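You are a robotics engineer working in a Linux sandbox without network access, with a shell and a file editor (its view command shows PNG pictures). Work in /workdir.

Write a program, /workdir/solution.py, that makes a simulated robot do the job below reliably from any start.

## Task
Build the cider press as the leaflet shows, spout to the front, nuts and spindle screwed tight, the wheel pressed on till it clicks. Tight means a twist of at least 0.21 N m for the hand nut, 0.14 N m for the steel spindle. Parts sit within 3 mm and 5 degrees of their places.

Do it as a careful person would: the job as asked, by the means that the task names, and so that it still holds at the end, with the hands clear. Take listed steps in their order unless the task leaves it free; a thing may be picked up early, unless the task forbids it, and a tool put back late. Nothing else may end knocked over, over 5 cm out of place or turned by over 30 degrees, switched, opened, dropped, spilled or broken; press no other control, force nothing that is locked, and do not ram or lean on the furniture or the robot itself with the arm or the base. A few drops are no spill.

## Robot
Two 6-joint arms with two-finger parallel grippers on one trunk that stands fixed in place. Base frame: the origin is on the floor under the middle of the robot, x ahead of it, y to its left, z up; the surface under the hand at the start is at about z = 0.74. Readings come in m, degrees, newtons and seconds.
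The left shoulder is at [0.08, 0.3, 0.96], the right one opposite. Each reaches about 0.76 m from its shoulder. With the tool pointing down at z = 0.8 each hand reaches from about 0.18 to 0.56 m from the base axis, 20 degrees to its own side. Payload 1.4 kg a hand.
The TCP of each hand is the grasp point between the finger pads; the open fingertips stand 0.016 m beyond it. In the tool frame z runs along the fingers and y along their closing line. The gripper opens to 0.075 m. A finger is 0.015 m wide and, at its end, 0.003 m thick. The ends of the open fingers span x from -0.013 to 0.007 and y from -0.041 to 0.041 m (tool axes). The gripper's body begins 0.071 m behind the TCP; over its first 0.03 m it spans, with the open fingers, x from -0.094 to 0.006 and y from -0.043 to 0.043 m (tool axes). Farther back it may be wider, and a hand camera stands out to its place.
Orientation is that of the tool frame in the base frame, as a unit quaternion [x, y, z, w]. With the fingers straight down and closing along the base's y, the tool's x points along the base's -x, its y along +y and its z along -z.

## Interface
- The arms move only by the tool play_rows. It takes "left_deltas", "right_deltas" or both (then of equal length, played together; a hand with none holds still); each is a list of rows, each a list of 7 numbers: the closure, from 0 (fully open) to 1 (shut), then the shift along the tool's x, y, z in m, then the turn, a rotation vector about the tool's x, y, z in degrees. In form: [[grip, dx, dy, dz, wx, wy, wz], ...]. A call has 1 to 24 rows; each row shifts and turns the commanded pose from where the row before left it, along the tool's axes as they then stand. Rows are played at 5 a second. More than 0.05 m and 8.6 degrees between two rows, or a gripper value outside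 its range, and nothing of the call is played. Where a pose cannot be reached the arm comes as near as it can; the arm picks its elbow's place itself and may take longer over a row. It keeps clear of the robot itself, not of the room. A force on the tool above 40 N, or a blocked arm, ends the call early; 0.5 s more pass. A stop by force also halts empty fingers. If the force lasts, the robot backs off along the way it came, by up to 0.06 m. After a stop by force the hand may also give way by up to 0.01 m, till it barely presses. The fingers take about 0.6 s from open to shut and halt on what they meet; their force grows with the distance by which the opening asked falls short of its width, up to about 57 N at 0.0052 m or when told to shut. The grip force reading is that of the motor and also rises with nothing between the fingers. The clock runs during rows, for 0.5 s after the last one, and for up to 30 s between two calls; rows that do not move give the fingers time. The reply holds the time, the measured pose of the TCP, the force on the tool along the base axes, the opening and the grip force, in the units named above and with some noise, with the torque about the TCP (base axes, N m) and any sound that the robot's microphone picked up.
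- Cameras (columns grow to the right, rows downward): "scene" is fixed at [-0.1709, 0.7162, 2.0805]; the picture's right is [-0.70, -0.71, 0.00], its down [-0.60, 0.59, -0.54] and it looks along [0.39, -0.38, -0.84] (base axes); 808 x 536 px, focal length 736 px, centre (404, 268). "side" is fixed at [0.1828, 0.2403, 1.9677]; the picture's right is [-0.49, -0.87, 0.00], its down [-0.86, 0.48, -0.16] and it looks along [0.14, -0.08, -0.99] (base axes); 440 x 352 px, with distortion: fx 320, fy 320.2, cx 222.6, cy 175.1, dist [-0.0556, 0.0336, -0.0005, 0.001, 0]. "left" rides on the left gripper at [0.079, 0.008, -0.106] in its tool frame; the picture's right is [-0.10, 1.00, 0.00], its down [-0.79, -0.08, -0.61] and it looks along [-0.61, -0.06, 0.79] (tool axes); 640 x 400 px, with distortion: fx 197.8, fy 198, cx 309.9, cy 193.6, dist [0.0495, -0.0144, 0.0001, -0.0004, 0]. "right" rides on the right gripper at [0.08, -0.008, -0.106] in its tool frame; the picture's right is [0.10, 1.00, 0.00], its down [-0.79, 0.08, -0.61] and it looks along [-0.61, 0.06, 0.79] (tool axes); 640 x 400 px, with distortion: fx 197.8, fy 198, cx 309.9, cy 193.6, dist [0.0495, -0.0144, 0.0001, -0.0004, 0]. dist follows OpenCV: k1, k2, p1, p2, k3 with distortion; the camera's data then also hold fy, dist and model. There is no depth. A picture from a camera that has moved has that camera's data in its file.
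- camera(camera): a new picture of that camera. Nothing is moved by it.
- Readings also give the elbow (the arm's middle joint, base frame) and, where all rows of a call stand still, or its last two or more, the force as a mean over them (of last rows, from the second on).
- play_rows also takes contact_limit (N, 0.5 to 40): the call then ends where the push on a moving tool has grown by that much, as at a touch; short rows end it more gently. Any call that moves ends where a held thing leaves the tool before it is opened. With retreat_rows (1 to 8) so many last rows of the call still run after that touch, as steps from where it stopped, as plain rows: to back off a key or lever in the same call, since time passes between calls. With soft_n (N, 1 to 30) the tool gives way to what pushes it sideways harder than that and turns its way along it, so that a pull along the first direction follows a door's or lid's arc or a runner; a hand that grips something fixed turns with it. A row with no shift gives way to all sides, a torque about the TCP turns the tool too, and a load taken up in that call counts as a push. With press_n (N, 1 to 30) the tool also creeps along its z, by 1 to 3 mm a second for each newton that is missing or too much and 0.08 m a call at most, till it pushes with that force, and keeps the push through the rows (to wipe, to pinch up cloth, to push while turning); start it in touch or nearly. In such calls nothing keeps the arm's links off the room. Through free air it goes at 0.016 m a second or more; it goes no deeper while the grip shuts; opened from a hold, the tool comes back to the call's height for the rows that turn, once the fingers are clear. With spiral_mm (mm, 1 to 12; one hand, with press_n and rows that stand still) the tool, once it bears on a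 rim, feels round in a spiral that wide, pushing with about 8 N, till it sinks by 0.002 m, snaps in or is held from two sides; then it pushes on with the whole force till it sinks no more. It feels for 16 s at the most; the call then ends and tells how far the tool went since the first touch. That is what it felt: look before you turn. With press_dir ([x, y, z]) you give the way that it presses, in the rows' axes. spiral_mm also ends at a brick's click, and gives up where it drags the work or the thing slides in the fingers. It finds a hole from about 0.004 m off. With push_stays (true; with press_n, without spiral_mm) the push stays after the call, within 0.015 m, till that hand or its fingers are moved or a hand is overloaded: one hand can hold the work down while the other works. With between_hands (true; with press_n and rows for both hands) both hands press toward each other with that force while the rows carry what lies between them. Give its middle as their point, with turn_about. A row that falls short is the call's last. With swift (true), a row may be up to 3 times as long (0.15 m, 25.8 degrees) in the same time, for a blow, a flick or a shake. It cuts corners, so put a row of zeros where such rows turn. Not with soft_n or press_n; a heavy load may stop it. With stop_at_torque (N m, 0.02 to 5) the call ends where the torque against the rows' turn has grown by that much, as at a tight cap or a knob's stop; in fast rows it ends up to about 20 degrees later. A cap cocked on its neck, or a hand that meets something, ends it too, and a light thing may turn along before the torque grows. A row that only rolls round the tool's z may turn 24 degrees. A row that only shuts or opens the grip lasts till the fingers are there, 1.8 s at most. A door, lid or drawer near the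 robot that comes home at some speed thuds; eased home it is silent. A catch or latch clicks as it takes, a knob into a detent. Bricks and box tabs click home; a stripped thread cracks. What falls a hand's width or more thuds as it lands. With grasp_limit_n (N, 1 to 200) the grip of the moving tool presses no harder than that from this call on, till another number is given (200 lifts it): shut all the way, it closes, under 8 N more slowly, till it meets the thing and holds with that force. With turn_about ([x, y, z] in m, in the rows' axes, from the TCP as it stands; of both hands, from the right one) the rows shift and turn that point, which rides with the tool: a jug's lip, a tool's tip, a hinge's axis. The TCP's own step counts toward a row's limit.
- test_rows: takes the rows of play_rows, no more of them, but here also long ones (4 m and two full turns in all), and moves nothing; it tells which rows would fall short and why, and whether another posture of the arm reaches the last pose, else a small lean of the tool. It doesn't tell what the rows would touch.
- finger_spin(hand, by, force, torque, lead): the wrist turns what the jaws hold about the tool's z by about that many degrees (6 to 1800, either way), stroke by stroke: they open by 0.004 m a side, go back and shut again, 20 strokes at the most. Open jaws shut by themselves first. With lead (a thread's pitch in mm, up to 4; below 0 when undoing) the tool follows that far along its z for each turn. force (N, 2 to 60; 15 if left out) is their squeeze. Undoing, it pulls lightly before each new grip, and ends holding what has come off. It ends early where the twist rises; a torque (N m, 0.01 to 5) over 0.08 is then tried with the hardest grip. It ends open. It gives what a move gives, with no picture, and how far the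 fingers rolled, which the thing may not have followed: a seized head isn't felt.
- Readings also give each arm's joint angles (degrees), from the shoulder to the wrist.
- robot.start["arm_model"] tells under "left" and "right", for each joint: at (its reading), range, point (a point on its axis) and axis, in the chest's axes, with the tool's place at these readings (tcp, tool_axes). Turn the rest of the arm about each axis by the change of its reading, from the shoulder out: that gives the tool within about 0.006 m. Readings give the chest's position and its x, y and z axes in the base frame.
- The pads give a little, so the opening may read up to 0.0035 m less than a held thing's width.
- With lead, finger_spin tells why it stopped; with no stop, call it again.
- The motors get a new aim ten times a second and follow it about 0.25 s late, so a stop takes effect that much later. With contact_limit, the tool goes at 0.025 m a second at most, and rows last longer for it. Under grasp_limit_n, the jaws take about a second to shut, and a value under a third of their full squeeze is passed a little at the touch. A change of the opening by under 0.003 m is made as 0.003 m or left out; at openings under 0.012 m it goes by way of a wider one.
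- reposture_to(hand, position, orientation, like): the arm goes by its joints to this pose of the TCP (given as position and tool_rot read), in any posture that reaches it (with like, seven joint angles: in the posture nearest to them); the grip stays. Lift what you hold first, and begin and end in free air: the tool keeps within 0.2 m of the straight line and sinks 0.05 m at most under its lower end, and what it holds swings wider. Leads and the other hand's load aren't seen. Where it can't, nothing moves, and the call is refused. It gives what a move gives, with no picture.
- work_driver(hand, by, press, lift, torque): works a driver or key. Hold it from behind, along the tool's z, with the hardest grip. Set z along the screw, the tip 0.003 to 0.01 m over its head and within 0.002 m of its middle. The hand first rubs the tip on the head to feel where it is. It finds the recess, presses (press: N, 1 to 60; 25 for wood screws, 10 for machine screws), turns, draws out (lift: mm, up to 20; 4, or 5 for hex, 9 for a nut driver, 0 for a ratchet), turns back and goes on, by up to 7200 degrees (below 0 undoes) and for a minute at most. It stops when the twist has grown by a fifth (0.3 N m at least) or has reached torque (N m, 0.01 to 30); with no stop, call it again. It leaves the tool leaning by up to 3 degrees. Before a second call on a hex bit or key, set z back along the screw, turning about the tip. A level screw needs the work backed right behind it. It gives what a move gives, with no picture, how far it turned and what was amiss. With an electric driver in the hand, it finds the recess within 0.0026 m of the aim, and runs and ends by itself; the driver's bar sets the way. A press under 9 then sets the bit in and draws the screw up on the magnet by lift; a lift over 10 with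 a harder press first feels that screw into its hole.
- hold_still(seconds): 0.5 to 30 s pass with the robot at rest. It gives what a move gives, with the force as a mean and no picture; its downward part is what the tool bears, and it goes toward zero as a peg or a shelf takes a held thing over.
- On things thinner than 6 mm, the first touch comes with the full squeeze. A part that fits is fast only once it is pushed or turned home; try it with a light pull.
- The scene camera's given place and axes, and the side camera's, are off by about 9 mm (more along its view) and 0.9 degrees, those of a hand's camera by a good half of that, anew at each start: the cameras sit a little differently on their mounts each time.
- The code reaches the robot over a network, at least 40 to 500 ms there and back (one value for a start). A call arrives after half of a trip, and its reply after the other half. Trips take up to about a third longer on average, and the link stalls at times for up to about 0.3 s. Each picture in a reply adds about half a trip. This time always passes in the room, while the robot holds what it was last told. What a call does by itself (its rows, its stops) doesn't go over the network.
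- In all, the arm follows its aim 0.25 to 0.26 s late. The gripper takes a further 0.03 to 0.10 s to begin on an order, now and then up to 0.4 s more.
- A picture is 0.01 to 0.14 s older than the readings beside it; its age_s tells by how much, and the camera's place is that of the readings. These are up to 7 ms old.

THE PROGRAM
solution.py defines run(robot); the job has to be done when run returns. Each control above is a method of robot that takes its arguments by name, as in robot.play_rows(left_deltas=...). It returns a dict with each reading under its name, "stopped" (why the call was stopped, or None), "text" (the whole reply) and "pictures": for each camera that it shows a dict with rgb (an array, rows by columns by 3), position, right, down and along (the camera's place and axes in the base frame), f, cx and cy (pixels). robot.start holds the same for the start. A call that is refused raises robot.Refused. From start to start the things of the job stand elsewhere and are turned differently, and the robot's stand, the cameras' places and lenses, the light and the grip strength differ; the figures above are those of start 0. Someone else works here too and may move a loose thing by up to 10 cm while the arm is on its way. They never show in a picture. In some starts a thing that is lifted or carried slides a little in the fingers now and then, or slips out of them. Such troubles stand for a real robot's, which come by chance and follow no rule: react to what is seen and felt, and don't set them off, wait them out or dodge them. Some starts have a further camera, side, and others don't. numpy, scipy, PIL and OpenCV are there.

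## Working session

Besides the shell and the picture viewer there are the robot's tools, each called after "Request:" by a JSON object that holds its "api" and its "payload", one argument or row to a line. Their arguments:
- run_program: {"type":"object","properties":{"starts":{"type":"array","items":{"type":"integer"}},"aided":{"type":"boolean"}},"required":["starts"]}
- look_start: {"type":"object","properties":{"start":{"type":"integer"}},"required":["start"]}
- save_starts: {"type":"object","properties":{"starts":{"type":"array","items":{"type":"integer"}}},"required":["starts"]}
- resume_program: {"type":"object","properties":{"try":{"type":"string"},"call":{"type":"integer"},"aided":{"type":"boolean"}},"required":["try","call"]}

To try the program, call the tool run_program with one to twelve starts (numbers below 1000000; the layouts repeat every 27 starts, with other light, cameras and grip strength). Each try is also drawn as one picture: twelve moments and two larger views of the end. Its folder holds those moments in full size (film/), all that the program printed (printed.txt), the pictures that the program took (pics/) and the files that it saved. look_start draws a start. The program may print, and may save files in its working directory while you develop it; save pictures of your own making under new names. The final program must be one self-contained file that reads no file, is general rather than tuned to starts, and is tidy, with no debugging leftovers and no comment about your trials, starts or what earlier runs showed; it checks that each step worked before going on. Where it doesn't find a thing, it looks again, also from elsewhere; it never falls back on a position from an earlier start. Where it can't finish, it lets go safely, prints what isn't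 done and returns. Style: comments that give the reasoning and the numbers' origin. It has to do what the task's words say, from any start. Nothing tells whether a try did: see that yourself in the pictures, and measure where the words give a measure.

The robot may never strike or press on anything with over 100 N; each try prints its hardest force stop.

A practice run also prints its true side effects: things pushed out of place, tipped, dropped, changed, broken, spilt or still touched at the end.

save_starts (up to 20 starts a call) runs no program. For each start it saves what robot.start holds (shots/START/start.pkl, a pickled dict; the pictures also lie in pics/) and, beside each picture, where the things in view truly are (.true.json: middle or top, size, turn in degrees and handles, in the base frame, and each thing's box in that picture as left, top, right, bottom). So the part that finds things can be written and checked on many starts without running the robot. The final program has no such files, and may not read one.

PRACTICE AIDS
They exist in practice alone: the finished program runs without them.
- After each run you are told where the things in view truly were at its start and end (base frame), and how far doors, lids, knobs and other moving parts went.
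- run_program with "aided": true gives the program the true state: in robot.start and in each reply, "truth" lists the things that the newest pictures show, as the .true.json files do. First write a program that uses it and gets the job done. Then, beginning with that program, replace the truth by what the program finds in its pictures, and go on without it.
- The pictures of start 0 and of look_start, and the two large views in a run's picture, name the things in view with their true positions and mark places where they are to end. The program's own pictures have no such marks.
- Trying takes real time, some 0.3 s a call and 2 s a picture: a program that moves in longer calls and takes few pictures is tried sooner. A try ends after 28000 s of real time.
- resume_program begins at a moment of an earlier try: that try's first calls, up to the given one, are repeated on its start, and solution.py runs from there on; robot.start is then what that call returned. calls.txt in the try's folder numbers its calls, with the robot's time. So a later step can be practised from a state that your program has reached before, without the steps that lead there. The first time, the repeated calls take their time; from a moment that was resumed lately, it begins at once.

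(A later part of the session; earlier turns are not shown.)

```bash
cd /workdir/dev; cat src/85_handling.py src/90_building.py
```

```text
# --------------------------------------------------------------------------------------
# Taking parts and setting them into their seats.
# --------------------------------------------------------------------------------------

# The narrowest lead-ins take about a millimetre.
AIM = 0.0008


# A stretch of the way into a seat: the part's poses in the seat's frame, the height that a point of the part
# has to get under, and another point by which the part is guided already.
Stage = collections.namedtuple("Stage", "poses gate point pivot", defaults=(np.zeros(3), None))


class Seat:
    """A part's place on another thing, in mm.

    The two first meet when the part is `entry` over that place, and the last edge that can stop it is `lip` over it.
    From `free` over it the part is guided well enough to slide home by its weight.  There it can shift by `play`
    and lean by `sway` degrees.  A part that `spins` fits in any turn.
    """

    def __init__(self, kind, on, pose, entry, lip=16, free=0, play=0.4, sway=0.3, spins=False, thread=None):
        self.kind, self.on, self.relative = kind, on, scaled(pose, MM)
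        self.entry, self.free, self.play, self.sway = entry * MM, free * MM, play * MM, sway
        self.gate = (free + min(entry, lip)) / 2 * MM
        self.spins, self.thread = spins, thread
        self.turns = turn_z(np.arange(ROUND) * 360 / ROUND) if spins else kind.alike
        self.rise = self.entry - self.free + ABOVE
        # The part that is meant for it, and the turn in which that goes in.
        self.thing, self.turn = None, np.eye(4)
        self.done, self.failures, self.regrip = False, 0, False

    def pose(self, height=0.0):
        return moved(self.on.pose @ self.relative @ self.turn, height * UP)

    def site(self, arm, scene):
        grips, holds = holds_of(self.kind)
        firm = np.array([not grip.in_passing for grip in grips])
        site = Site(arm, self.kind, self.pose(self.free), self.rise, scene, firm, self.turns)
        if self.kind is WHEEL:
            # The robot stops where the wrist is wound up by 31 degrees.  At a lean of 50 that is enough for 33 N.
            site.cost += 0.4 * (1 + self.failures) * np.maximum(lean_of(holds @ turn_x(180)) - 50, 0)
        return site

    def misfit(self, thing):
        """The step from the seat to the thing, in the turn in which it is nearest."""
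        steps = to_step(inverse(self.pose() @ self.turns) @ thing.place())
        return steps[size(steps[:, 3:]).argmin()]

    def has(self, thing):
        """Whether a thing has passed the seat's mouth."""
        off = self.misfit(thing)
        return off[2] < self.gate and size(off[:2]) < 0.004 + self.play and size(off[3:5]) < 12

    def fits(self, thing):
        """Whether a thing is home, as far as a picture tells: to about 2 mm and 2.5 degrees."""
        off = self.misfit(thing)
        return self.has(thing) and off[2] < 0.0022 and size(off[3:5]) < 2.5 + 1.5 * self.sway

    def stages(self, side):
        """The way in.  A long part leans, so that its end on this side goes first."""

        def at(height, lean=0.0, aside=0.0):
            return shift(side * aside, 0, height) @ turn_y(side * lean)

        mouth, home = self.entry, Stage([at(self.free)], self.gate)
        if self.kind is STAVE:
            # The ends of a slot have no lead-in, so a stave goes in by one corner and then slides to that end.
            return [Stage([at(mouth - 0.001, 2.5, -0.002), at(mouth - 0.004, 2, 0.0007), at(self.free)], self.gate)]
        if self.kind is BEAM:
            # The wrist cannot aim both holes at once.  Each degree of lean sets them 2.1 mm off the middle's height.
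            hole = np.array([side * ROD_Y * MM, 0, 0])
            return [Stage([at(mouth + 0.0043, 2.5), at(mouth - 0.0027, 2.5)], mouth - 0.0035, hole),
                    Stage([at(mouth - 0.0123, 2)], mouth - 0.0035, -hole, hole), home]
        if mouth - self.free < 0.01:
            return [Stage([at(mouth - 0.001), at(self.free)], self.gate)]
        # A part that is sent far beyond an edge on which it has caught only slides off or tips.
        return [Stage([at(mouth - 0.001), at(mouth - 0.008)], mouth - 0.0035), home]

    def offset(self, thing, point):
        """Where a point of a thing is, from its place in the seat."""
        return apply(inverse(self.pose()) @ thing.place(), point) - point


class Handler(Bench):
    seats = ()

    def next_seat(self):
        return next((seat for seat in self.seats if not seat.done), None)

    def look_at_held(self, thing, slide=1.0):
        """See how a thing sits between the fingers, in which it may have slid."""
        self.world.loosen(thing, slide * SLIDE)
        self.look(thing.holder)
        if thing.holder.is_empty():
            raise Trouble(f"the {thing.kind.name} has slipped out of the fingers")

    def cross_check(self, thing):
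        """Let the other camera see a held thing from the side, and tell whether it did.  Its own hardly tells how far off it is."""
        other, shots, seen = self.world.other(thing.holder), [], False
        self.world.loosen(thing, 1.5 * SLIDE)
        if thing.kind is PAN:
            self.world.loosen_about_foot(thing, SPUN)
        for _ in range(2):
            shots.append(self.view(other, thing.middle(), 0.19 + 0.6 * thing.kind.shape.radius,
                                   [shot.joints for shot in shots], thing.holder.camera()[:3, 3]))
            if shots[-1] is None:
                break
            self.world.absorb(shots[-1])
            self.report("cross", thing, self.next_seat(), other)
            if seen := thing.points > 15 and thing.match > thing.least + 0.15:
                break
        self.park(other)
        self.look_at_held(thing, 0)
        return seen

    def reach_for(self, thing, arm, grip, hold):
        """Bring the open fingers round a thing, looking on the way.  `hold` is the tool's pose in its frame."""

        def tool(back):
            return thing.place() @ hold @ shift(z=-back)

        if thing.holder is None:
            self.park(self.world.other(arm))
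        self.go(arm, arm.joints_to(tool(STANDOFF)), grip.opening)
        if thing.holder is None and not thing.seated:
            self.world.loosen(thing.carrier(), NUDGED)
        for back in (STANDOFF, 0.02, 0):
            if back < STANDOFF:
                arm.follow(arm.line(tool(back)), 0.5)
                arm.settle(tool(back), 0.0012)
            self.look(arm)
            if not thing.confirmed() and thing.points > (20 if back == STANDOFF else 30):
                raise missing(thing)
        arm.settle(tool(0), AIM)
        arm.grip = grip

    def shut_on(self, thing, arm, force=200):
        arm.set_fingers(0, grasp_limit_n=force)
        if arm.is_empty() or not -0.0045 < arm.width - arm.grip.width < 0.0035:
            thing.lost = thing.holder is None
            raise Trouble(f"the fingers closed to {arm.width / MM:.0f} mm on the {thing.kind.name}")

    def take(self, thing, site, hold):
        """Grip a thing in the given way, lift it, and see how it sits between the fingers."""
        arm, giver, kind = site.arm, thing.holder, thing.kind
        if giver is arm:
            return
        grips, holds = holds_of(kind)
        grip, turn = grips[hold], kind.alike[site.turn[hold]]
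        self.reach_for(thing, arm, grip, turn @ holds[hold])
        self.shut_on(thing, arm)
        # The pads bring the gripped faces square to the closing line and to its middle.
        faces = inverse(arm.tool()) @ thing.place() @ turn @ grip.pose
        square = from_step(np.r_[0, 0, 0, np.degrees(np.cross(faces[:3, 1], [0, np.sign(faces[1, 1]), 0]))])
        faces = moved(square @ moved(faces, -faces[:3, 3]), faces[:3, 3] * [1, 0, 1])
        if giver is None:
            thing.origin = thing.pose, thing.on
        self.world.put(thing, faces @ inverse(turn @ grip.pose), GRIPPED, holder=arm)
        thing.seated = False
        if giver is None:
            arm.follow(arm.line(moved(arm.tool(), site.rise * UP)), 0.3, free=False)
        else:
            # The taker has to bear the weight before the giver opens.  Till then it may well count as blocked.
            with contextlib.suppress(Trouble):
                arm.push([0])
            self.back_off(giver)
        # A stave's foot is hard to tell from the rack behind it.
        if kind is not STAVE:
            self.look_at_held(thing, 0)

    def back_off(self, arm):
        arm.set_fingers(arm.grip.opening)
        arm.follow(arm.line(arm.tool() @ shift(z=-STANDOFF)), 0.5)

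    def turn_costs(self, thing, seat):
        """What it costs to seat a thing as it is held, for each turn in which it fits."""
        arm, tools = thing.holder, seat.pose(seat.free) @ seat.turns @ inverse(thing.pose)
        costs = effort(arm, thing.kind, tools, np.repeat(arm.grip, len(tools)), seat.pose(seat.free), seat.rise,
                       self.obstacles(arm), -0.2)
        if not np.isfinite(costs.min()):
            raise BadHold(f"the {thing.kind.name} cannot be brought to its place as it is held")
        return costs

    def carry_to(self, thing, seat):
        """Carry a held thing to above its seat, in the best of the turns in which it fits there."""
        arm = thing.holder
        self.park(self.world.other(arm))
        seat.turn = seat.turn @ seat.turns[self.turn_costs(thing, seat).argmin()]
        self.go(arm, arm.joints_to(seat.pose(seat.free + seat.rise) @ inverse(thing.pose)))

    def hover(self, thing, seat, stage):
        """Bring a held thing to where the shoulder alone will lower it to a stage's first pose.  Returns whether it got there."""
        arm = thing.holder
        for attempt in range(6):
            point = apply(thing.pose, stage.point)
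            tool = arm.raised(seat.pose() @ stage.poses[0] @ inverse(thing.pose), point, 0.0055)
            if not arm.settle(tool, AIM, point, 0.0022, lenience=1 + 0.12 * attempt):
                break
            if attempt and size(apply(tool, point) - apply(arm.tool(), point)) > 0.006:
                return False
            self.look_at_held(thing, 0)
        return True

    def enter(self, thing, seat, stages):
        """Lower a hovering thing through the stages, coaxing it where it catches.  Returns whether it went in."""
        arm, first = thing.holder, stages[0]
        start = arm.tool()
        for stage in stages:
            for pose in stage.poses:
                stop = seat.pose() @ pose @ inverse(thing.pose)
                if pose is first.poses[0]:
                    point = apply(thing.pose, first.point)
                    stop = arm.raised(start, point, (apply(stop, point) - apply(start, point))[2])
                # A joint that is turned back at once overshoots, so the way goes on from where the thing has got to.
                if arm.tool()[2, 3] > stop[2, 3] - 0.002:
                    arm.follow(arm.line(stop, start), 0.08 + 2 * size((stop - start)[:3, 3]), free=False)
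                start = stop
                self.report("down", thing, seat)
            if not self.has_passed(thing, seat, stage):
                if size(seat.offset(thing, stage.point)[:2]) > 0.008 + seat.play:
                    return False
                self.coax(thing, seat, stage)
                if not self.has_passed(thing, seat, stage):
                    return False
                start = arm.tool()
        # A stave that is let go on top of the ring falls into the basket, where no hand gets at it.
        if thing.kind is STAVE and not thing.confirmed():
            return (self.cross_check(thing) or thing.confirmed()) and seat.has(thing)
        return seat.has(thing)

    def look_at_seat(self, thing, seat):
        """See how a held thing stands in its seat.  Touching the pan may have shifted that."""
        if seat.on.kind in (PAN, RING):
            self.world.loosen(self.world.all_of(PAN)[0], CREEP)
        self.look_at_held(thing, 0.5)
        self.report("look", thing, seat)

    def has_passed(self, thing, seat, stage):
        self.look_at_seat(thing, seat)
        off = seat.offset(thing, stage.point)
        return off[2] < stage.gate and size(off[:2]) < 0.004 + seat.play

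    def coax(self, thing, seat, stage):
        """Rub a thing that has caught over its seat with a light push, most widely along the camera's line of sight."""
        arm, turns = thing.holder, np.linspace(0, 1, 21)[1:, None]
        spiral = turn_z(900 * turns[:, 0])[:, :3, 0] * np.minimum(np.minimum(2.5 * turns, 1), 8 * (1 - turns))
        pose = seat.pose() @ stage.poses[-1]
        pose = moved(pose, (apply(thing.place(), stage.point) - apply(pose, stage.point)) * UP)
        if stage.pivot is None:
            sight = (pose - arm.camera())[:3, 3]
            poses = moved(pose, apply(turn_z(np.degrees(np.arctan2(sight[1], sight[0]))), spiral * (0.0035, 0.002, 0)))
        else:
            poses = pose @ shift(*stage.pivot) @ turn_z(1.3 * spiral[:, 0]) @ shift(*-stage.pivot)
        arm.follow(arm.joints_to(moved(poses, -0.003 * turns * UP) @ inverse(thing.pose)), 0.05, free=False, press=1.5)
        arm.push([0.7])

    def insert(self, thing, seat):
        """Get a held thing into its seat.  Where that fails, lift it, look at it from two sides and aim anew."""
        arm = thing.holder
        for attempt in range(5):
            self.look_at_held(thing)
            if attempt or thing.kind in (NUT, SPINDLE, WHEEL) or not thing.confirmed():
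                self.cross_check(thing)
            self.turn_costs(thing, seat)
            # The far end goes first, where the wrist's give takes it anyway, unless that overstretches the arm.
            far = np.copysign(1, (thing.place() - arm.links()[3])[:3, 3] @ seat.pose()[:3, 0])
            stages = seat.stages(min((far, -far), key=lambda side: 0.6 * (side != far) + strain(
                arm.joints_to(seat.pose(0.006) @ seat.stages(side)[0].poses[0] @ inverse(thing.pose)))))
            there = self.hover(thing, seat, stages[0])
            self.report("hover", thing, seat)
            if there and self.enter(thing, seat, stages):
                return
            rise = seat.entry + 0.008 - seat.offset(thing, stages[0].point)[2]
            arm.follow(arm.line(moved(arm.tool(), max(rise, 0.004 if there else 0.015) * UP)), 0.15, free=False)
            arm.pin()
        raise BadHold(f"the {thing.kind.name} did not go into its seat")

    def off_axis(self, pose):
        return (pose - self.base.pose)[:3, 3] * [1, 1, 0]

    def centre(self, thing, seat):
        """Bring a held thing onto the axis of the press, within the play of its seat, just short of resting there."""
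        arm = thing.holder
        for attempt in range(5):
            off = seat.misfit(thing)
            if size(self.off_axis(thing.place())) < 0.0007 + 0.00015 * attempt and off[2] < seat.free + 0.002:
                return
            home = thing.place() @ inverse(from_step(off))
            goal = moved(home, seat.free * UP - self.off_axis(home))
            arm.settle(goal @ inverse(thing.pose), 0.0005, thing.pose[:3, 3], 0.0015, 2, free=False)
            self.look_at_seat(thing, seat)

    def press_home(self, thing, seat):
        """Push ever harder till a click is heard.  Push fits take up to 25 N, and the joints' friction about 5.

        A push ends within its call, since the robot takes itself for blocked where a call ends with one.
        Where this hold cannot push hard enough, the thing is left in its seat to be taken with another.
        """
        arm, joints, stopped = thing.holder, thing.holder.joints, False
        for force in (15, 21, 26, 31, 36):
            try:
                arm.push([*np.linspace(0, force, 11)[1:], force, force, *np.linspace(force, 0, 10)], joints)
            except Trouble:
                if arm.is_empty() or not seat.has(thing):
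                    raise
                stopped = True
            self.report("press %d" % force, thing, None)
            if any(sound in arm.sounds for sound in ("snap", "click")):
                return
            if stopped:
                break
        self.world.put(thing, thing.place(), ASKEW, on=seat.on)
        self.back_off(arm)
        self.look(arm)
        raise Trouble(f"the {thing.kind.name} did not click")

    def check_not_perched(self, stave, seat, shot):
        """A stave that stands on top of the ring has half its outline in common with one in the slot."""
        pose, allowed = seat.pose(seat.entry), np.diag(np.array([0.004, 0.004, 0.002, 4, 4, 4]) ** 2)
        match = Match(shot.picture, [(STAVE.shape, pose)] + self.world.scene([stave]) + shot.aim(), 0, allowed, self.rng)
        if match.points > 20 and match.share > max(stave.match + 0.15, 0.77):
            self.world.put(stave, pose @ from_step(match.step), ASKEW)
            raise Trouble("the stave stands on top of the ring")

    def let_go(self, thing, seat):
        """Open the hand, draw it back, and see that the thing sits as it should."""
        arm = thing.holder
        # Like turns cannot be told apart, so the part's frame may as well be that of its seat.
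        seat.turn = seat.turn @ turn_z(yaw_of(inverse(seat.pose()) @ thing.place())) if seat.spins else np.eye(4)
        self.world.put(thing, seat.pose(), ASKEW, on=seat.on)
        self.back_off(arm)
        for shot in itertools.chain([self.look(arm)], itertools.islice(self.views_of(thing.middle(), 0.25, []), 3)):
            self.report("left", thing, seat, arm)
            if thing.kind is STAVE:
                self.check_not_perched(thing, seat, shot)
            if thing.confirmed() and seat.fits(thing):
                play, twist = seat.play + 0.0002, 90 if seat.spins else 1.5
                self.world.tie(thing, seat.on, seat.misfit(thing), (play, play, 0.0005, seat.sway, seat.sway, twist))
                thing.seated = True
                return
            self.world.loosen(thing, ASKEW)
        raise Trouble(f"the {thing.kind.name} sits askew") if thing.confirmed() else missing(thing)
# --------------------------------------------------------------------------------------
# The job, step by step as on the leaflet.
# --------------------------------------------------------------------------------------

# A part with this much play or more is set onto the axis of the press by sight.
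ROOMY = 0.0009
# How many mishaps one part may have before the job is given up.
PATIENCE = 10


class Builder(Screwer):
    def plan(self):
        """The seats in the leaflet's order.  Heights follow from the parts' sizes, the lead-ins from their edges."""
        base = self.base
        pan, ring, hoop, beam, spindle = (self.world.all_of(kind)[0] for kind in (PAN, RING, HOOP, BEAM, SPINDLE))
        # The hoop takes the top 12 mm of the staves.
        hoop_z = SLOT_FLOOR + STAVE_TOP - 12
        # The pan's spout goes between two pins 16 mm high, then its bowl between four studs 9 mm high.
        return [Seat(PAN, base, shift(z=PLATE_TOP), entry=16, lip=9, free=2, play=2),
                Seat(RING, pan, shift(z=PAN_FLOOR), entry=8, free=2.5, play=0.9),
                *(Seat(STAVE, ring, turn_z(45 * k) @ shift(60.4, 0, SLOT_FLOOR) @ turn_z(90), entry=16, free=8, sway=2)
                  for k in range(8)),
                Seat(HOOP, ring, shift(z=hoop_z), entry=12, free=3, play=3),
                Seat(RAM, hoop, shift(z=BOSS_TOP - PAN_FLOOR - hoop_z), entry=101, free=3, play=3),
                Seat(BEAM, base, shift(z=SHOULDER_Z) @ turn_z(90), entry=ROD_TOP - SHOULDER_Z, free=3),
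                # A nut slides 10.5 mm down its rod before it bites, the spindle 25.5 mm down its hole.
                *(Seat(NUT, base, shift(0, y, ROD_TOP - 10.5), entry=11.2, spins=True,
                       thread=Thread(1.25, SHOULDER_Z + BEAM_TOP, 0.21)) for y in (-ROD_Y, ROD_Y)),
                Seat(SPINDLE, beam, shift(z=BEAM_TOP - 25.5), entry=25.5, free=5, spins=True,
                     thread=Thread(1.75, PLATE_TOP + BOSS_TOP + RAM_TOP + 1, 0.14)),
                Seat(WHEEL, spindle, shift(z=66.7), entry=11.6, free=3, spins=True)]

    def order_staves(self):
        """Sort the staves' seats so that none bars the way to a later one.

        The order is found from its end: last comes the seat that is easiest with all the others filled.
        """
        seats = [seat for seat in self.seats if seat.kind is STAVE]
        first = self.seats.index(seats[0])
        takes = np.array([[self.site_of(stave, seats[0], arm).cost for arm in self.arms] for stave in self.world.all_of(STAVE)])
        while seats:
            last = min(seats, key=lambda seat: self.costs_to(
                seat, takes, self.world.scene() + [(STAVE.shape, other.pose()) for other in seats if other is not seat]).mean())
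            seats.remove(last)
            self.seats[first + len(seats)] = last
        self.report(" ".join("%d" % (round(yaw_of(seat.relative) / 45 - 2) % 8) for seat in self.seats if seat.kind is STAVE), None, None, self.arms[0])

    def drift(self, thing):
        """How far a part is off the axis of the press.  The pan shares its own with the ring that sits in it."""
        parts = [thing, *self.world.all_of(RING)] if thing.kind is PAN else [thing]
        return np.mean([self.off_axis(part.pose) for part in parts], 0)

    def drag_pan(self, pan):
        """Drag the pan, with all that stands in it, onto the axis: by its spout, with a pull that grows till it slides."""
        (grips, holds), scene = holds_of(SPOUT), self.world.scene([pan]) + [(BOWL.shape, pan.pose)]
        site = min((Site(arm, SPOUT, pan.pose, 0, scene) for arm in self.arms), key=lambda site: site.cost.min())
        if not np.isfinite(site.cost.min()):
            raise NoWay("no hand gets at the spout")
        arm, hold = site.arm, site.cost.argmin()
        self.reach_for(pan, arm, grips[hold], holds[hold])
        self.shut_on(pan, arm)
        self.report("drag %s tilt %.0f cost %.1f" % (arm.hand, lean_of(arm.tool() @ turn_x(180)), site.cost.min()), None, None, arm)
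        way, seen_at, middle = -self.drift(pan), arm.tool(), (inverse(arm.tool()) @ pan.pose)[:3, 3]
        goal = arm.joints_to(moved(arm.tool(), way))
        turns = np.sign(goal - arm.joints)
        # The pull is aimed through the pan's middle.  Once that slides, it goes about 5 mm for each further newton.
        for pull in np.arange(0, 9, 0.2):
            arm.play([arm.aim(goal, turns, pull, unit(way), middle)] * 2)
            if size((arm.tool() - seen_at)[:3] @ (0, 0, PAD, 1)) > 0.0005:
                self.world.loosen(pan, 2 * CREEP)
                self.look(arm)
                seen_at = arm.tool()
                self.report("pull %.1f %s" % (pull, self.drift(pan) / MM), pan, None, arm)
                if -self.drift(pan) @ unit(way) < 0.0005:
                    break
        arm.push([0])
        self.back_off(arm)

    def true_up(self, kind):
        """See whether a seated part has crept near the 3 mm that are allowed, and if so centre it."""
        seat = next(seat for seat in self.seats if seat.kind is kind)
        for tries_left in (3, 2, 1, 0):
            self.world.loosen(seat.thing, 2 * CREEP)
            list(itertools.islice(self.views_of(seat.thing.middle(), 0.23, []), 2))
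            self.report("drift %s %s" % (kind.name, self.drift(seat.thing) / MM), seat.thing, None, self.arms[0])
            # Pictures tell it to better than a millimetre.
            if size(self.drift(seat.thing)) < 0.0017 or not tries_left:
                break
            try:
                if kind is PAN:
                    self.drag_pan(seat.thing)
                else:
                    self.fetch([seat.thing], seat)
                    self.centre(seat.thing, seat)
                    self.let_go(seat.thing, seat)
            except NoWay:
                if not seat.thing.seated:
                    raise
                break
        if size(self.drift(seat.thing)) > 0.003:
            print(f"The {kind.name} stays {size(self.drift(seat.thing)) / MM:.1f} mm off the axis.")

    def fit(self, seat):
        """Bring a part into its seat, from whatever state an earlier mishap has left it in."""
        if seat.thing is None or not (seat.thing.seated and seat.has(seat.thing)):
            loose = [each for each in self.world.all_of(seat.kind) if not each.seated]
            begun = [each for each in loose if each.holder or seat.has(each) or size(seat.misfit(each)[:3]) < 0.03]
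            thing = self.fetch(begun[:1] or loose, seat)
            if not seat.has(thing):
                thing.holder.sounds = ""
                self.carry_to(thing, seat)
                self.insert(thing, seat)
            if seat.play >= ROOMY:
                self.centre(thing, seat)
            if seat.kind is WHEEL:
                self.press_home(thing, seat)
            self.let_go(thing, seat)
        if seat.thread:
            self.screw(seat.thing, seat.thread, seat.failures)
        # Putting things into the pan shifts it.  It is set right for the hoop, and all again while there is still room.
        if seat is [each for each in self.seats if each.kind is STAVE][-1]:
            self.true_up(PAN)
        for kind in (PAN, HOOP, RAM) if seat.kind is RAM else ():
            self.true_up(kind)
        if seat.kind is RING:
            self.order_staves()
        seat.done = True

    def lose(self, thing):
        """Guess where a thing has landed that has left the fingers: in a place that it was just over, or on the table."""
        seat, thing.lost = self.next_seat(), True
        for pose, on in [thing.origin] + ([(seat.pose(), seat.on)] if seat else []):
            off = thing.middle() - apply(pose, thing.kind.shape.middle)
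            if size(off[:2]) < 0.02 and off[2] < 0.05:
                return self.world.put(thing, pose, ASKEW, on=on)
        self.world.put(thing, moved(thing.kind.rests[0], thing.middle() * [1, 1, 0] + TABLE_Z * UP), ROLLING)
        thing.fallen = True

    def recover(self):
        """Find out what the hands still hold, and get them clear."""
        for arm in self.arms:
            arm.note(arm.robot.hold_still(seconds=1))
            if arm.held is not None and arm.is_empty():
                self.lose(arm.held)
            if not self.is_parked(arm):
                self.get_clear(arm)

    def look_for_strays(self):
        """Find the things that pictures have not shown in their places.  Staves are loose till the hoop is on."""
        hoop, = self.world.all_of(HOOP)
        for thing in self.world.things:
            loose = not thing.seated or (thing.kind is STAVE and not hoop.seated)
            if thing.holder is None and thing is not self.base and (thing.lost or (loose and thing.misses > 1)):
                self.find(thing)
        for seat in self.seats:
            seat.done = seat.done and seat.thing.seated

    def build(self):
        troubled = False
        while seat := self.next_seat():
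            try:
                if troubled:
                    self.recover()
                self.look_for_strays()
                self.fit(seat := self.next_seat())
                troubled = False
            except self.mishaps as trouble:
                print(f"While fitting the {seat.kind.name}: {trouble}.")
                troubled, seat.regrip = True, isinstance(trouble, BadHold)
                seat.failures += 3 if isinstance(trouble, NoWay) else 1
                if seat.failures > PATIENCE:
                    raise

    def leave(self):
        """Put down what is still held, and take the hands away."""
        for arm, attempt in itertools.product(self.arms, range(3)):
                if attempt and (arm.held is not None or not self.is_parked(arm)):
                    self.recover()
                if arm.held is not None:
                    (self.put_aside if attempt < 2 else self.lay_down)(arm.held)
                self.park(arm)


def run(robot):
    builder = Builder(robot)
    try:
        builder.survey()
        builder.seats = builder.plan()
        builder.build()
        print("The cider press is built.")
    except Exception as trouble:
        # Whatever it was, the hands still have to be emptied and taken away.
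        left = [seat.kind.name for seat in builder.seats if not seat.done]
        print(f"Given up: {trouble}.  Not done: {', '.join(left) or 'all of it'}.")
    builder.leave()
```

```bash
cd /workdir; grep -n -i "askew" runs/048_start391/log.txt | head; grep -n "" runs/048_start391/log.txt | sed -n '1,400p' | grep -n -i "stave" | head -80 | cut -c1-220
```

```text
174:While fitting the stave: the stave sits askew.
190:While fitting the stave: the stave sits askew.
215:While fitting the stave: the stave sits askew.
231:While fitting the stave: the stave sits askew.
247:While fitting the stave: the stave sits askew.
21:21:    rack of staves 0.84 71  F [ 0.4 -0.2  0.2] w74.9   
150:150:-- fit 2 stave call 171 t 320.3
151:151:    direct stave 3.3 171  F [0.1 0.5 0.5] w30.0   
152:152:    take stave left grip 3 tilt 57 at [ 0.44 -0.16  0.8 ] None
174:174:While fitting the stave: the stave sits askew.
176:176:-- fit 2 stave call 223 t 435.6
177:177:    direct stave 3.1 223  F [-0.3  0.1 -1.1] w74.9   
178:178:    take stave left grip 3 tilt 51 at [0.63 0.15 0.82] None
190:190:While fitting the stave: the stave sits askew.
192:192:-- fit 2 stave call 255 t 490.7
193:193:    direct stave 3.2 255  F [ 0.2 -0.2 -0.4] w74.9   
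194:194:    take stave left grip 3 tilt 49 at [0.63 0.15 0.82] None
215:215:While fitting the stave: the stave sits askew.
217:217:-- fit 2 stave call 302 t 570.8
218:218:    direct stave 3.0 302  F [ 0.4 -0.6 -0.8] w74.9   
219:219:    take stave left grip 3 tilt 54 at [0.63 0.15 0.82] None
231:231:While fitting the stave: the stave sits askew.
233:233:-- fit 2 stave call 333 t 625.1
234:234:    direct stave 3.0 333  F [ 0.1 -0.8 -0.2] w74.9   
235:235:    take stave left grip 3 tilt 57 at [0.63 0.15 0.82] None
247:247:While fitting the stave: the stave sits askew.
249:249:-- fit 2 stave call 366 t 684.6
250:250:    direct stave 3.3 366  F [-0.2  0.1 -0.1] w74.9   
251:251:    take stave left grip 3 tilt 45 at [0.63 0.15 0.82] None
268:268:++ done 2 stave fails 5 at [43.5 -39.8 26.4 | 1.3 0.8 44.8] truth None
270:270:-- fit 3 stave call 403 t 740.8
271:271:    direct stave 4.6 403  F [-0.9  0.7  0. ] w74.9   
272:272:    take stave left grip 6 tilt 42 at [ 0.44 -0.05  0.8 ] None
286:286:++ done 3 stave fails 0 at [61.4 2.7 27.6 | 1.6 1.3 89.9] truth None
288:288:-- fit 4 stave call 433 t 797.3
289:289:    direct stave 1.7 433  F [0.5 0.4 0.1] w46.0   
290:290:    take stave left grip 0 tilt 36 at [ 0.39 -0.1   0.8 ] None
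306:306:++ done 4 stave fails 0 at [41.3 45.8 28.3 | 1.4 -0.7 135.8] truth None
308:308:-- fit 5 stave call 462 t 863.6
309:309:    direct stave 1.2 462  F [-1.7 -0.5 -0.3] w23.9   
310:310:    take stave left grip 0 tilt 33 at [ 0.39 -0.05  0.8 ] None
325:325:++ done 5 stave fails 0 at [-60.3 1.6 28.4 | 2.0 1.3 -88.5] truth None
327:327:-- fit 6 stave call 496 t 921.7
328:328:    direct stave 0.9 496  F [-0.2 -0.4 -0.5] w23.9   
329:329:    take stave left grip 0 tilt 42 at [ 0.39 -0.16  0.8 ] None
345:345:++ done 6 stave fails 0 at [1.5 -57.3 27.0 | 0.8 0.7 1.4] truth None
347:347:-- fit 7 stave call 525 t 976.6
348:348:    direct stave 0.9 525  F [ 0.9  0.1 -0.2] w74.5   
349:349:    take stave left grip 0 tilt 42 at [ 0.44 -0.1   0.8 ] None
382:382:++ done 7 stave fails 0 at [-1.9 62.7 28.9 | -1.2 -0.7 -177.6] truth None
384:384:-- fit 8 stave call 584 t 1091.3
385:385:    direct stave 1.2 584  F [ 0.6  0.2 -1. ] w74.9   
386:386:    take stave left grip 0 tilt 48 at [ 0.39 -0.21  0.8 ] None
```

```bash
cd /workdir; sed -n '140,272p' runs/048_start391/log.txt | cut -c1-200; ls runs/048_start391/ runs/048_start391/snap | head -60
```

```text
    look 162 [0.5 -0.8 5.2 | 0.0 -0.1 -0.1] F [1.2 0.9 0.2] w19.4 m64/172  
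  #165 l cam 1.6mm 0.30° (0.3s) bas92/102 sta23/30 rin*72/156
    look 165 [-0.2 0.2 2.2 | -0.2 -0.3 0.0] F [ 0.4  0.  -1.4] w19.4 m72/156  
  #168 l cam 0.5mm 0.27° (0.4s) bas95/108 sta23/30 rin*70/162
    look 168 [0.5 1.0 2.9 | -0.2 -0.1 0.2] F [ 1.  -0.6 -1.7] w19.4 m70/162  
  #171 l cam 0.4mm 0.05° (0.2s) bas93/116
    left 171 [0.1 0.8 -1.8 | 0.7 1.1 -0.1] F [0.1 0.5 0.5] w30.0 m84/142  
    7 0 1 4 6 2 3 5 171  F [0.1 0.5 0.5] w30.0   
++ done 1 ring fails 0 at [-1.0 -0.2 24.6 | 0.6 1.1 -1.3] truth None
== snap s01 call 171 t 320.3
-- fit 2 stave call 171 t 320.3
    direct stave 3.3 171  F [0.1 0.5 0.5] w30.0   
    take stave left grip 3 tilt 57 at [ 0.44 -0.16  0.8 ] None
  #174 l cam 1.1mm 0.42° (0.3s) bas95/89
  #179 l cam 0.2mm 0.03° (0.2s) bas86/29
  #185 l cam 1.1mm 0.09° (0.2s) bas93/33
  #192 l cam 0.9mm 0.33° (0.2s) bas100/58 sta*79/120 rin29/62
  #197 l cam 0.8mm 0.12° (0.2s) bas94/58 sta*77/144
  #199 l cam 0.5mm 0.12° (0.2s) bas100/55 sta*78/144
  #201 l cam 0.5mm 0.11° (0.2s) bas100/56 sta*79/143 rin44/59
    hover 201 [0.4 -2.9 21.6 | -2.6 0.9 0.3] F [ 0.  -0.6 -0.8] w39.1 m79/143  
    down 202 [-1.2 -3.0 17.1 | -2.6 1.4 0.3] F [-0.3  0.7 -0.4] w39.1 m79/143  
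    down 203 [0.7 -2.4 14.9 | -1.6 1.2 -0.2] F [-1.6 -0.4  0. ] w39.1 m79/143  
    down 204 [1.3 -2.9 9.7 | -0.2 -0.1 -0.3] F [1.  0.1 0.1] w39.1 m79/143  
  #205 l cam 0.7mm 0.13° (0.3s) bas89/57 sta*76/112
    look 205 [1.2 -2.2 9.6 | -0.2 0.1 -0.2] F [1.  0.1 0.1] w39.1 m76/112  
  #208 l cam 0.9mm 0.23° (0.3s) bas96/62
    left 208 [-0.3 -0.6 4.4 | -0.3 -0.1 0.1] F [ 1.3 -0.4  0.6] w47.1 m92/113  
  #211 l cam 1.6mm 0.24° (0.2s) bas95/116
    left 211 [-0.7 0.7 2.8 | -0.9 -0.4 0.6] F [ 1.6 -0.3 -0.8] w74.9 m100/39  
  #215 l cam 0.7mm 0.24° (0.2s) bas95/137
    left 215 [-0.5 0.5 2.7 | -1.1 -0.2 0.0] F [-0.2 -0.6 -0.6] w74.9 m96/54  
  #218 l cam 1.3mm 0.16° (0.2s) bas96/136
    left 218 [0.2 0.5 3.2 | -1.2 -0.6 0.4] F [ 1.8 -0.3  0.2] w74.9 m100/67  
While fitting the stave: the stave sits askew.
== snap t0218 call 218 t 425.2
-- fit 2 stave call 223 t 435.6
    direct stave 3.1 223  F [-0.3  0.1 -1.1] w74.9   
    take stave left grip 3 tilt 51 at [0.63 0.15 0.82] None
  #226 l cam 1.6mm 0.18° (0.3s) bas98/74
  #228 l cam 0.6mm 0.05° (0.2s) bas100/74
  #231 l cam 1.1mm 0.08° (0.2s) bas96/62
  #240 l cam 0.7mm 0.12° (0.2s) bas95/71
    left 240 [-1.1 -1.0 4.2 | -0.3 0.3 0.2] F [-0.1 -0.4  0.1] w47.1 m90/108  
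  #243 l cam 1.6mm 0.34° (0.2s) bas97/99
    left 243 [-1.8 0.6 3.2 | -1.0 -0.1 0.6] F [-0.5 -0.3  0.2] w74.9 m90/85  
  #247 l cam 1.2mm 0.16° (0.2s) bas97/145
    left 247 [-1.7 -0.0 2.5 | -1.2 0.3 0.5] F [-0.8 -0.8 -0.4] w74.9 m96/51  
  #250 l cam 1.6mm 0.16° (0.2s) bas92/126
    left 250 [-3.1 -0.4 3.8 | -1.5 1.6 0.6] F [-0.1 -0.8  0.3] w74.9 m98/74  
While fitting the stave: the stave sits askew.
== snap t0250 call 250 t 480.7
-- fit 2 stave call 255 t 490.7
    direct stave 3.2 255  F [ 0.2 -0.2 -0.4] w74.9   
    take stave left grip 3 tilt 49 at [0.63 0.15 0.82] None
  #258 l cam 1.8mm 0.26° (0.3s) bas96/75
  #263 l cam 0.6mm 0.17° (0.2s) bas100/77
  #265 l cam 1.2mm 0.21° (0.2s) bas98/78
  #273 l cam 0.4mm 0.05° (0.2s) bas98/66 sta*79/101
  #278 l cam 1.2mm 0.11° (0.2s) bas96/66 sta*79/123
  #280 l cam 0.3mm 0.03° (0.2s) bas94/68 sta*78/124
    hover 280 [0.8 -1.5 20.7 | -2.3 1.2 -0.3] F [-0.6  0.5 -0.2] w39.1 m78/124  
    down 281 [0.4 -0.9 18.6 | -2.4 1.3 -0.4] F [0.1 0.2 0.1] w39.1 m78/124  
    down 282 [-0.6 -0.4 15.6 | -1.7 1.5 0.2] F [ 0.  -0.8 -0.5] w39.1 m78/124  
    down 283 [0.3 1.5 7.3 | 0.1 0.3 -0.1] F [ 1.9 -0.2  0.3] w39.1 m78/124  
  #284 l cam 0.3mm 0.10° (0.2s) bas98/79 sta*76/92 rin38/77
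    look 284 [-0.5 -0.4 7.0 | 0.1 0.4 -0.5] F [ 1.9 -0.2  0.3] w39.1 m76/92  
  #287 l cam 0.5mm 0.06° (0.2s) bas98/79
    left 287 [-2.0 0.2 3.6 | 0.3 0.6 -0.2] F [1.4 0.2 0. ] w47.1 m89/96  
  #290 l cam 2.2mm 0.21° (0.2s) bas94/116
    left 290 [-1.9 0.7 2.6 | -0.2 0.5 -0.1] F [-0.7  0.3 -0.4] w74.9 m100/58  
  #294 l cam 0.5mm 0.40° (0.2s) bas98/148
    left 294 [-1.3 -0.3 2.4 | -1.1 0.1 0.3] F [ 0.9 -0.5  0.4] w74.9 m100/47  
  #297 l cam 0.5mm 0.32° (0.2s) bas99/124
    left 297 [-1.2 -0.1 3.7 | -1.1 -0.3 0.6] F [ 0.3 -1.1  0.2] w74.9 m97/81  
While fitting the stave: the stave sits askew.
== snap t0297 call 297 t 559.6
-- fit 2 stave call 302 t 570.8
    direct stave 3.0 302  F [ 0.4 -0.6 -0.8] w74.9   
    take stave left grip 3 tilt 54 at [0.63 0.15 0.82] None
  #305 l cam 0.7mm 0.17° (0.2s) bas96/75
  #307 l cam 0.2mm 0.04° (0.2s) bas100/72
  #309 l cam 0.8mm 0.07° (0.2s) bas85/57
  #318 l cam 2.2mm 0.26° (0.2s) bas97/71
    left 318 [-1.2 -1.1 4.0 | -0.2 0.5 0.1] F [ 1.1  0.4 -1. ] w47.1 m90/110  
  #321 l cam 2.6mm 0.25° (0.2s) bas97/105
    left 321 [-0.5 -0.7 3.6 | -1.6 -1.1 0.7] F [ 0.2  0.1 -0.1] w74.9 m90/77  
  #325 l cam 1.3mm 0.17° (0.2s) bas98/113
    left 325 [-0.1 -0.5 2.9 | -0.9 -1.1 1.0] F [ 0.4 -1.2 -0.8] w74.9 m94/38  
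  #328 l cam 1.3mm 0.20° (0.2s) bas95/124
    left 328 [0.2 -0.5 3.2 | -1.0 -1.1 0.7] F [-0.3  0.7  0.3] w74.9 m100/68  
While fitting the stave: the stave sits askew.
== snap t0328 call 328 t 614.5
-- fit 2 stave call 333 t 625.1
    direct stave 3.0 333  F [ 0.1 -0.8 -0.2] w74.9   
    take stave left grip 3 tilt 57 at [0.63 0.15 0.82] None
  #336 l cam 2.0mm 0.14° (0.2s) bas84/69
  #338 l cam 2.0mm 0.17° (0.2s) bas81/61
  #343 l cam 1.2mm 0.13° (0.2s) bas95/40
  #351 l cam 1.1mm 0.27° (0.2s) bas92/70
    left 351 [-1.3 -1.8 3.7 | -0.6 0.2 0.1] F [-0.3 -0.2 -0.9] w47.1 m92/115  
  #354 l cam 1.0mm 0.21° (0.2s) bas99/143
    left 354 [-1.4 -0.9 2.7 | -1.2 0.2 -0.6] F [-1.4 -0.8 -0.3] w74.9 m100/55  
  #358 l cam 0.7mm 0.21° (0.2s) bas98/136
    left 358 [-1.0 -0.9 2.5 | -1.1 -0.5 0.2] F [1.1 0.2 0.6] w74.9 m100/31  
  #361 l cam 1.2mm 0.20° (0.2s) bas95/104
    left 361 [-1.8 -0.9 3.8 | -1.0 0.1 0.4] F [-0.2  1.1 -0.1] w74.9 m93/99  
While fitting the stave: the stave sits askew.
== snap t0361 call 361 t 674.3
-- fit 2 stave call 366 t 684.6
    direct stave 3.3 366  F [-0.2  0.1 -0.1] w74.9   
    take stave left grip 3 tilt 45 at [0.63 0.15 0.82] None
  #369 l cam 1.0mm 0.23° (0.2s) bas98/79
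  #374 l cam 0.5mm 0.05° (0.2s) bas98/82
  #377 l cam 0.9mm 0.08° (0.2s) bas100/78
  #384 l cam 0.6mm 0.20° (0.2s) bas98/67 sta*80/97 rin44/63
  #390 l cam 0.6mm 0.08° (0.3s) bas98/73 sta*80/118
  #393 l cam 0.3mm 0.07° (0.2s) bas95/73 sta*78/116 rin43/62
    hover 393 [1.6 -1.8 21.4 | -2.3 1.1 0.4] F [-1.3  0.3 -1.1] w39.5 m78/116  
    down 394 [1.4 -0.3 19.2 | -2.3 1.2 0.5] F [-1.9  0.9 -0.8] w39.1 m78/116  
    down 395 [1.3 -1.6 17.3 | -1.5 1.2 0.1] F [ 0.6 -0.2 -0.1] w39.1 m78/116  
    down 396 [0.9 1.0 7.5 | -0.2 -0.1 0.0] F [-0.7  0.6 -1.6] w39.1 m78/116  
  #397 l cam 0.1mm 0.12° (0.2s) bas98/79 sta*76/88 rin44/78
    look 397 [-1.6 2.3 7.6 | 0.8 1.0 -0.3] F [-0.7  0.6 -1.6] w39.1 m76/88  
  #400 l cam 0.5mm 0.10° (0.2s) bas98/82
    left 400 [-0.3 0.4 3.6 | -0.3 0.0 0.0] F [ 2.6 -0.5  1.1] w47.1 m92/88  
  #403 l cam 1.7mm 0.16° (0.2s) bas96/117
    left 403 [-1.1 1.3 2.1 | -0.3 0.6 0.0] F [-0.9  0.7  0. ] w74.9 m98/51  
++ done 2 stave fails 5 at [43.5 -39.8 26.4 | 1.3 0.8 44.8] truth None
== snap s02 call 403 t 740.8
-- fit 3 stave call 403 t 740.8
    direct stave 4.6 403  F [-0.9  0.7  0. ] w74.9   
    take stave left grip 6 tilt 42 at [ 0.44 -0.05  0.8 ] None
runs/048_start391/:
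calls.txt
film
film.png
follow.pkl
log.txt
pics
printed.txt
snap
solution.py
st

runs/048_start391/snap:
s00.pkl
s01.pkl
s02.pkl
s03.pkl
s04.pkl
s05.pkl
s06.pkl
s07.pkl
s08.pkl
s09.pkl
s10.pkl
s11.pkl
s12.pkl
s13.pkl
s14.pkl
s15.pkl
s16.pkl
survey.pkl
t0218.pkl
t0250.pkl
t0297.pkl
t0328.pkl
t0361.pkl
```

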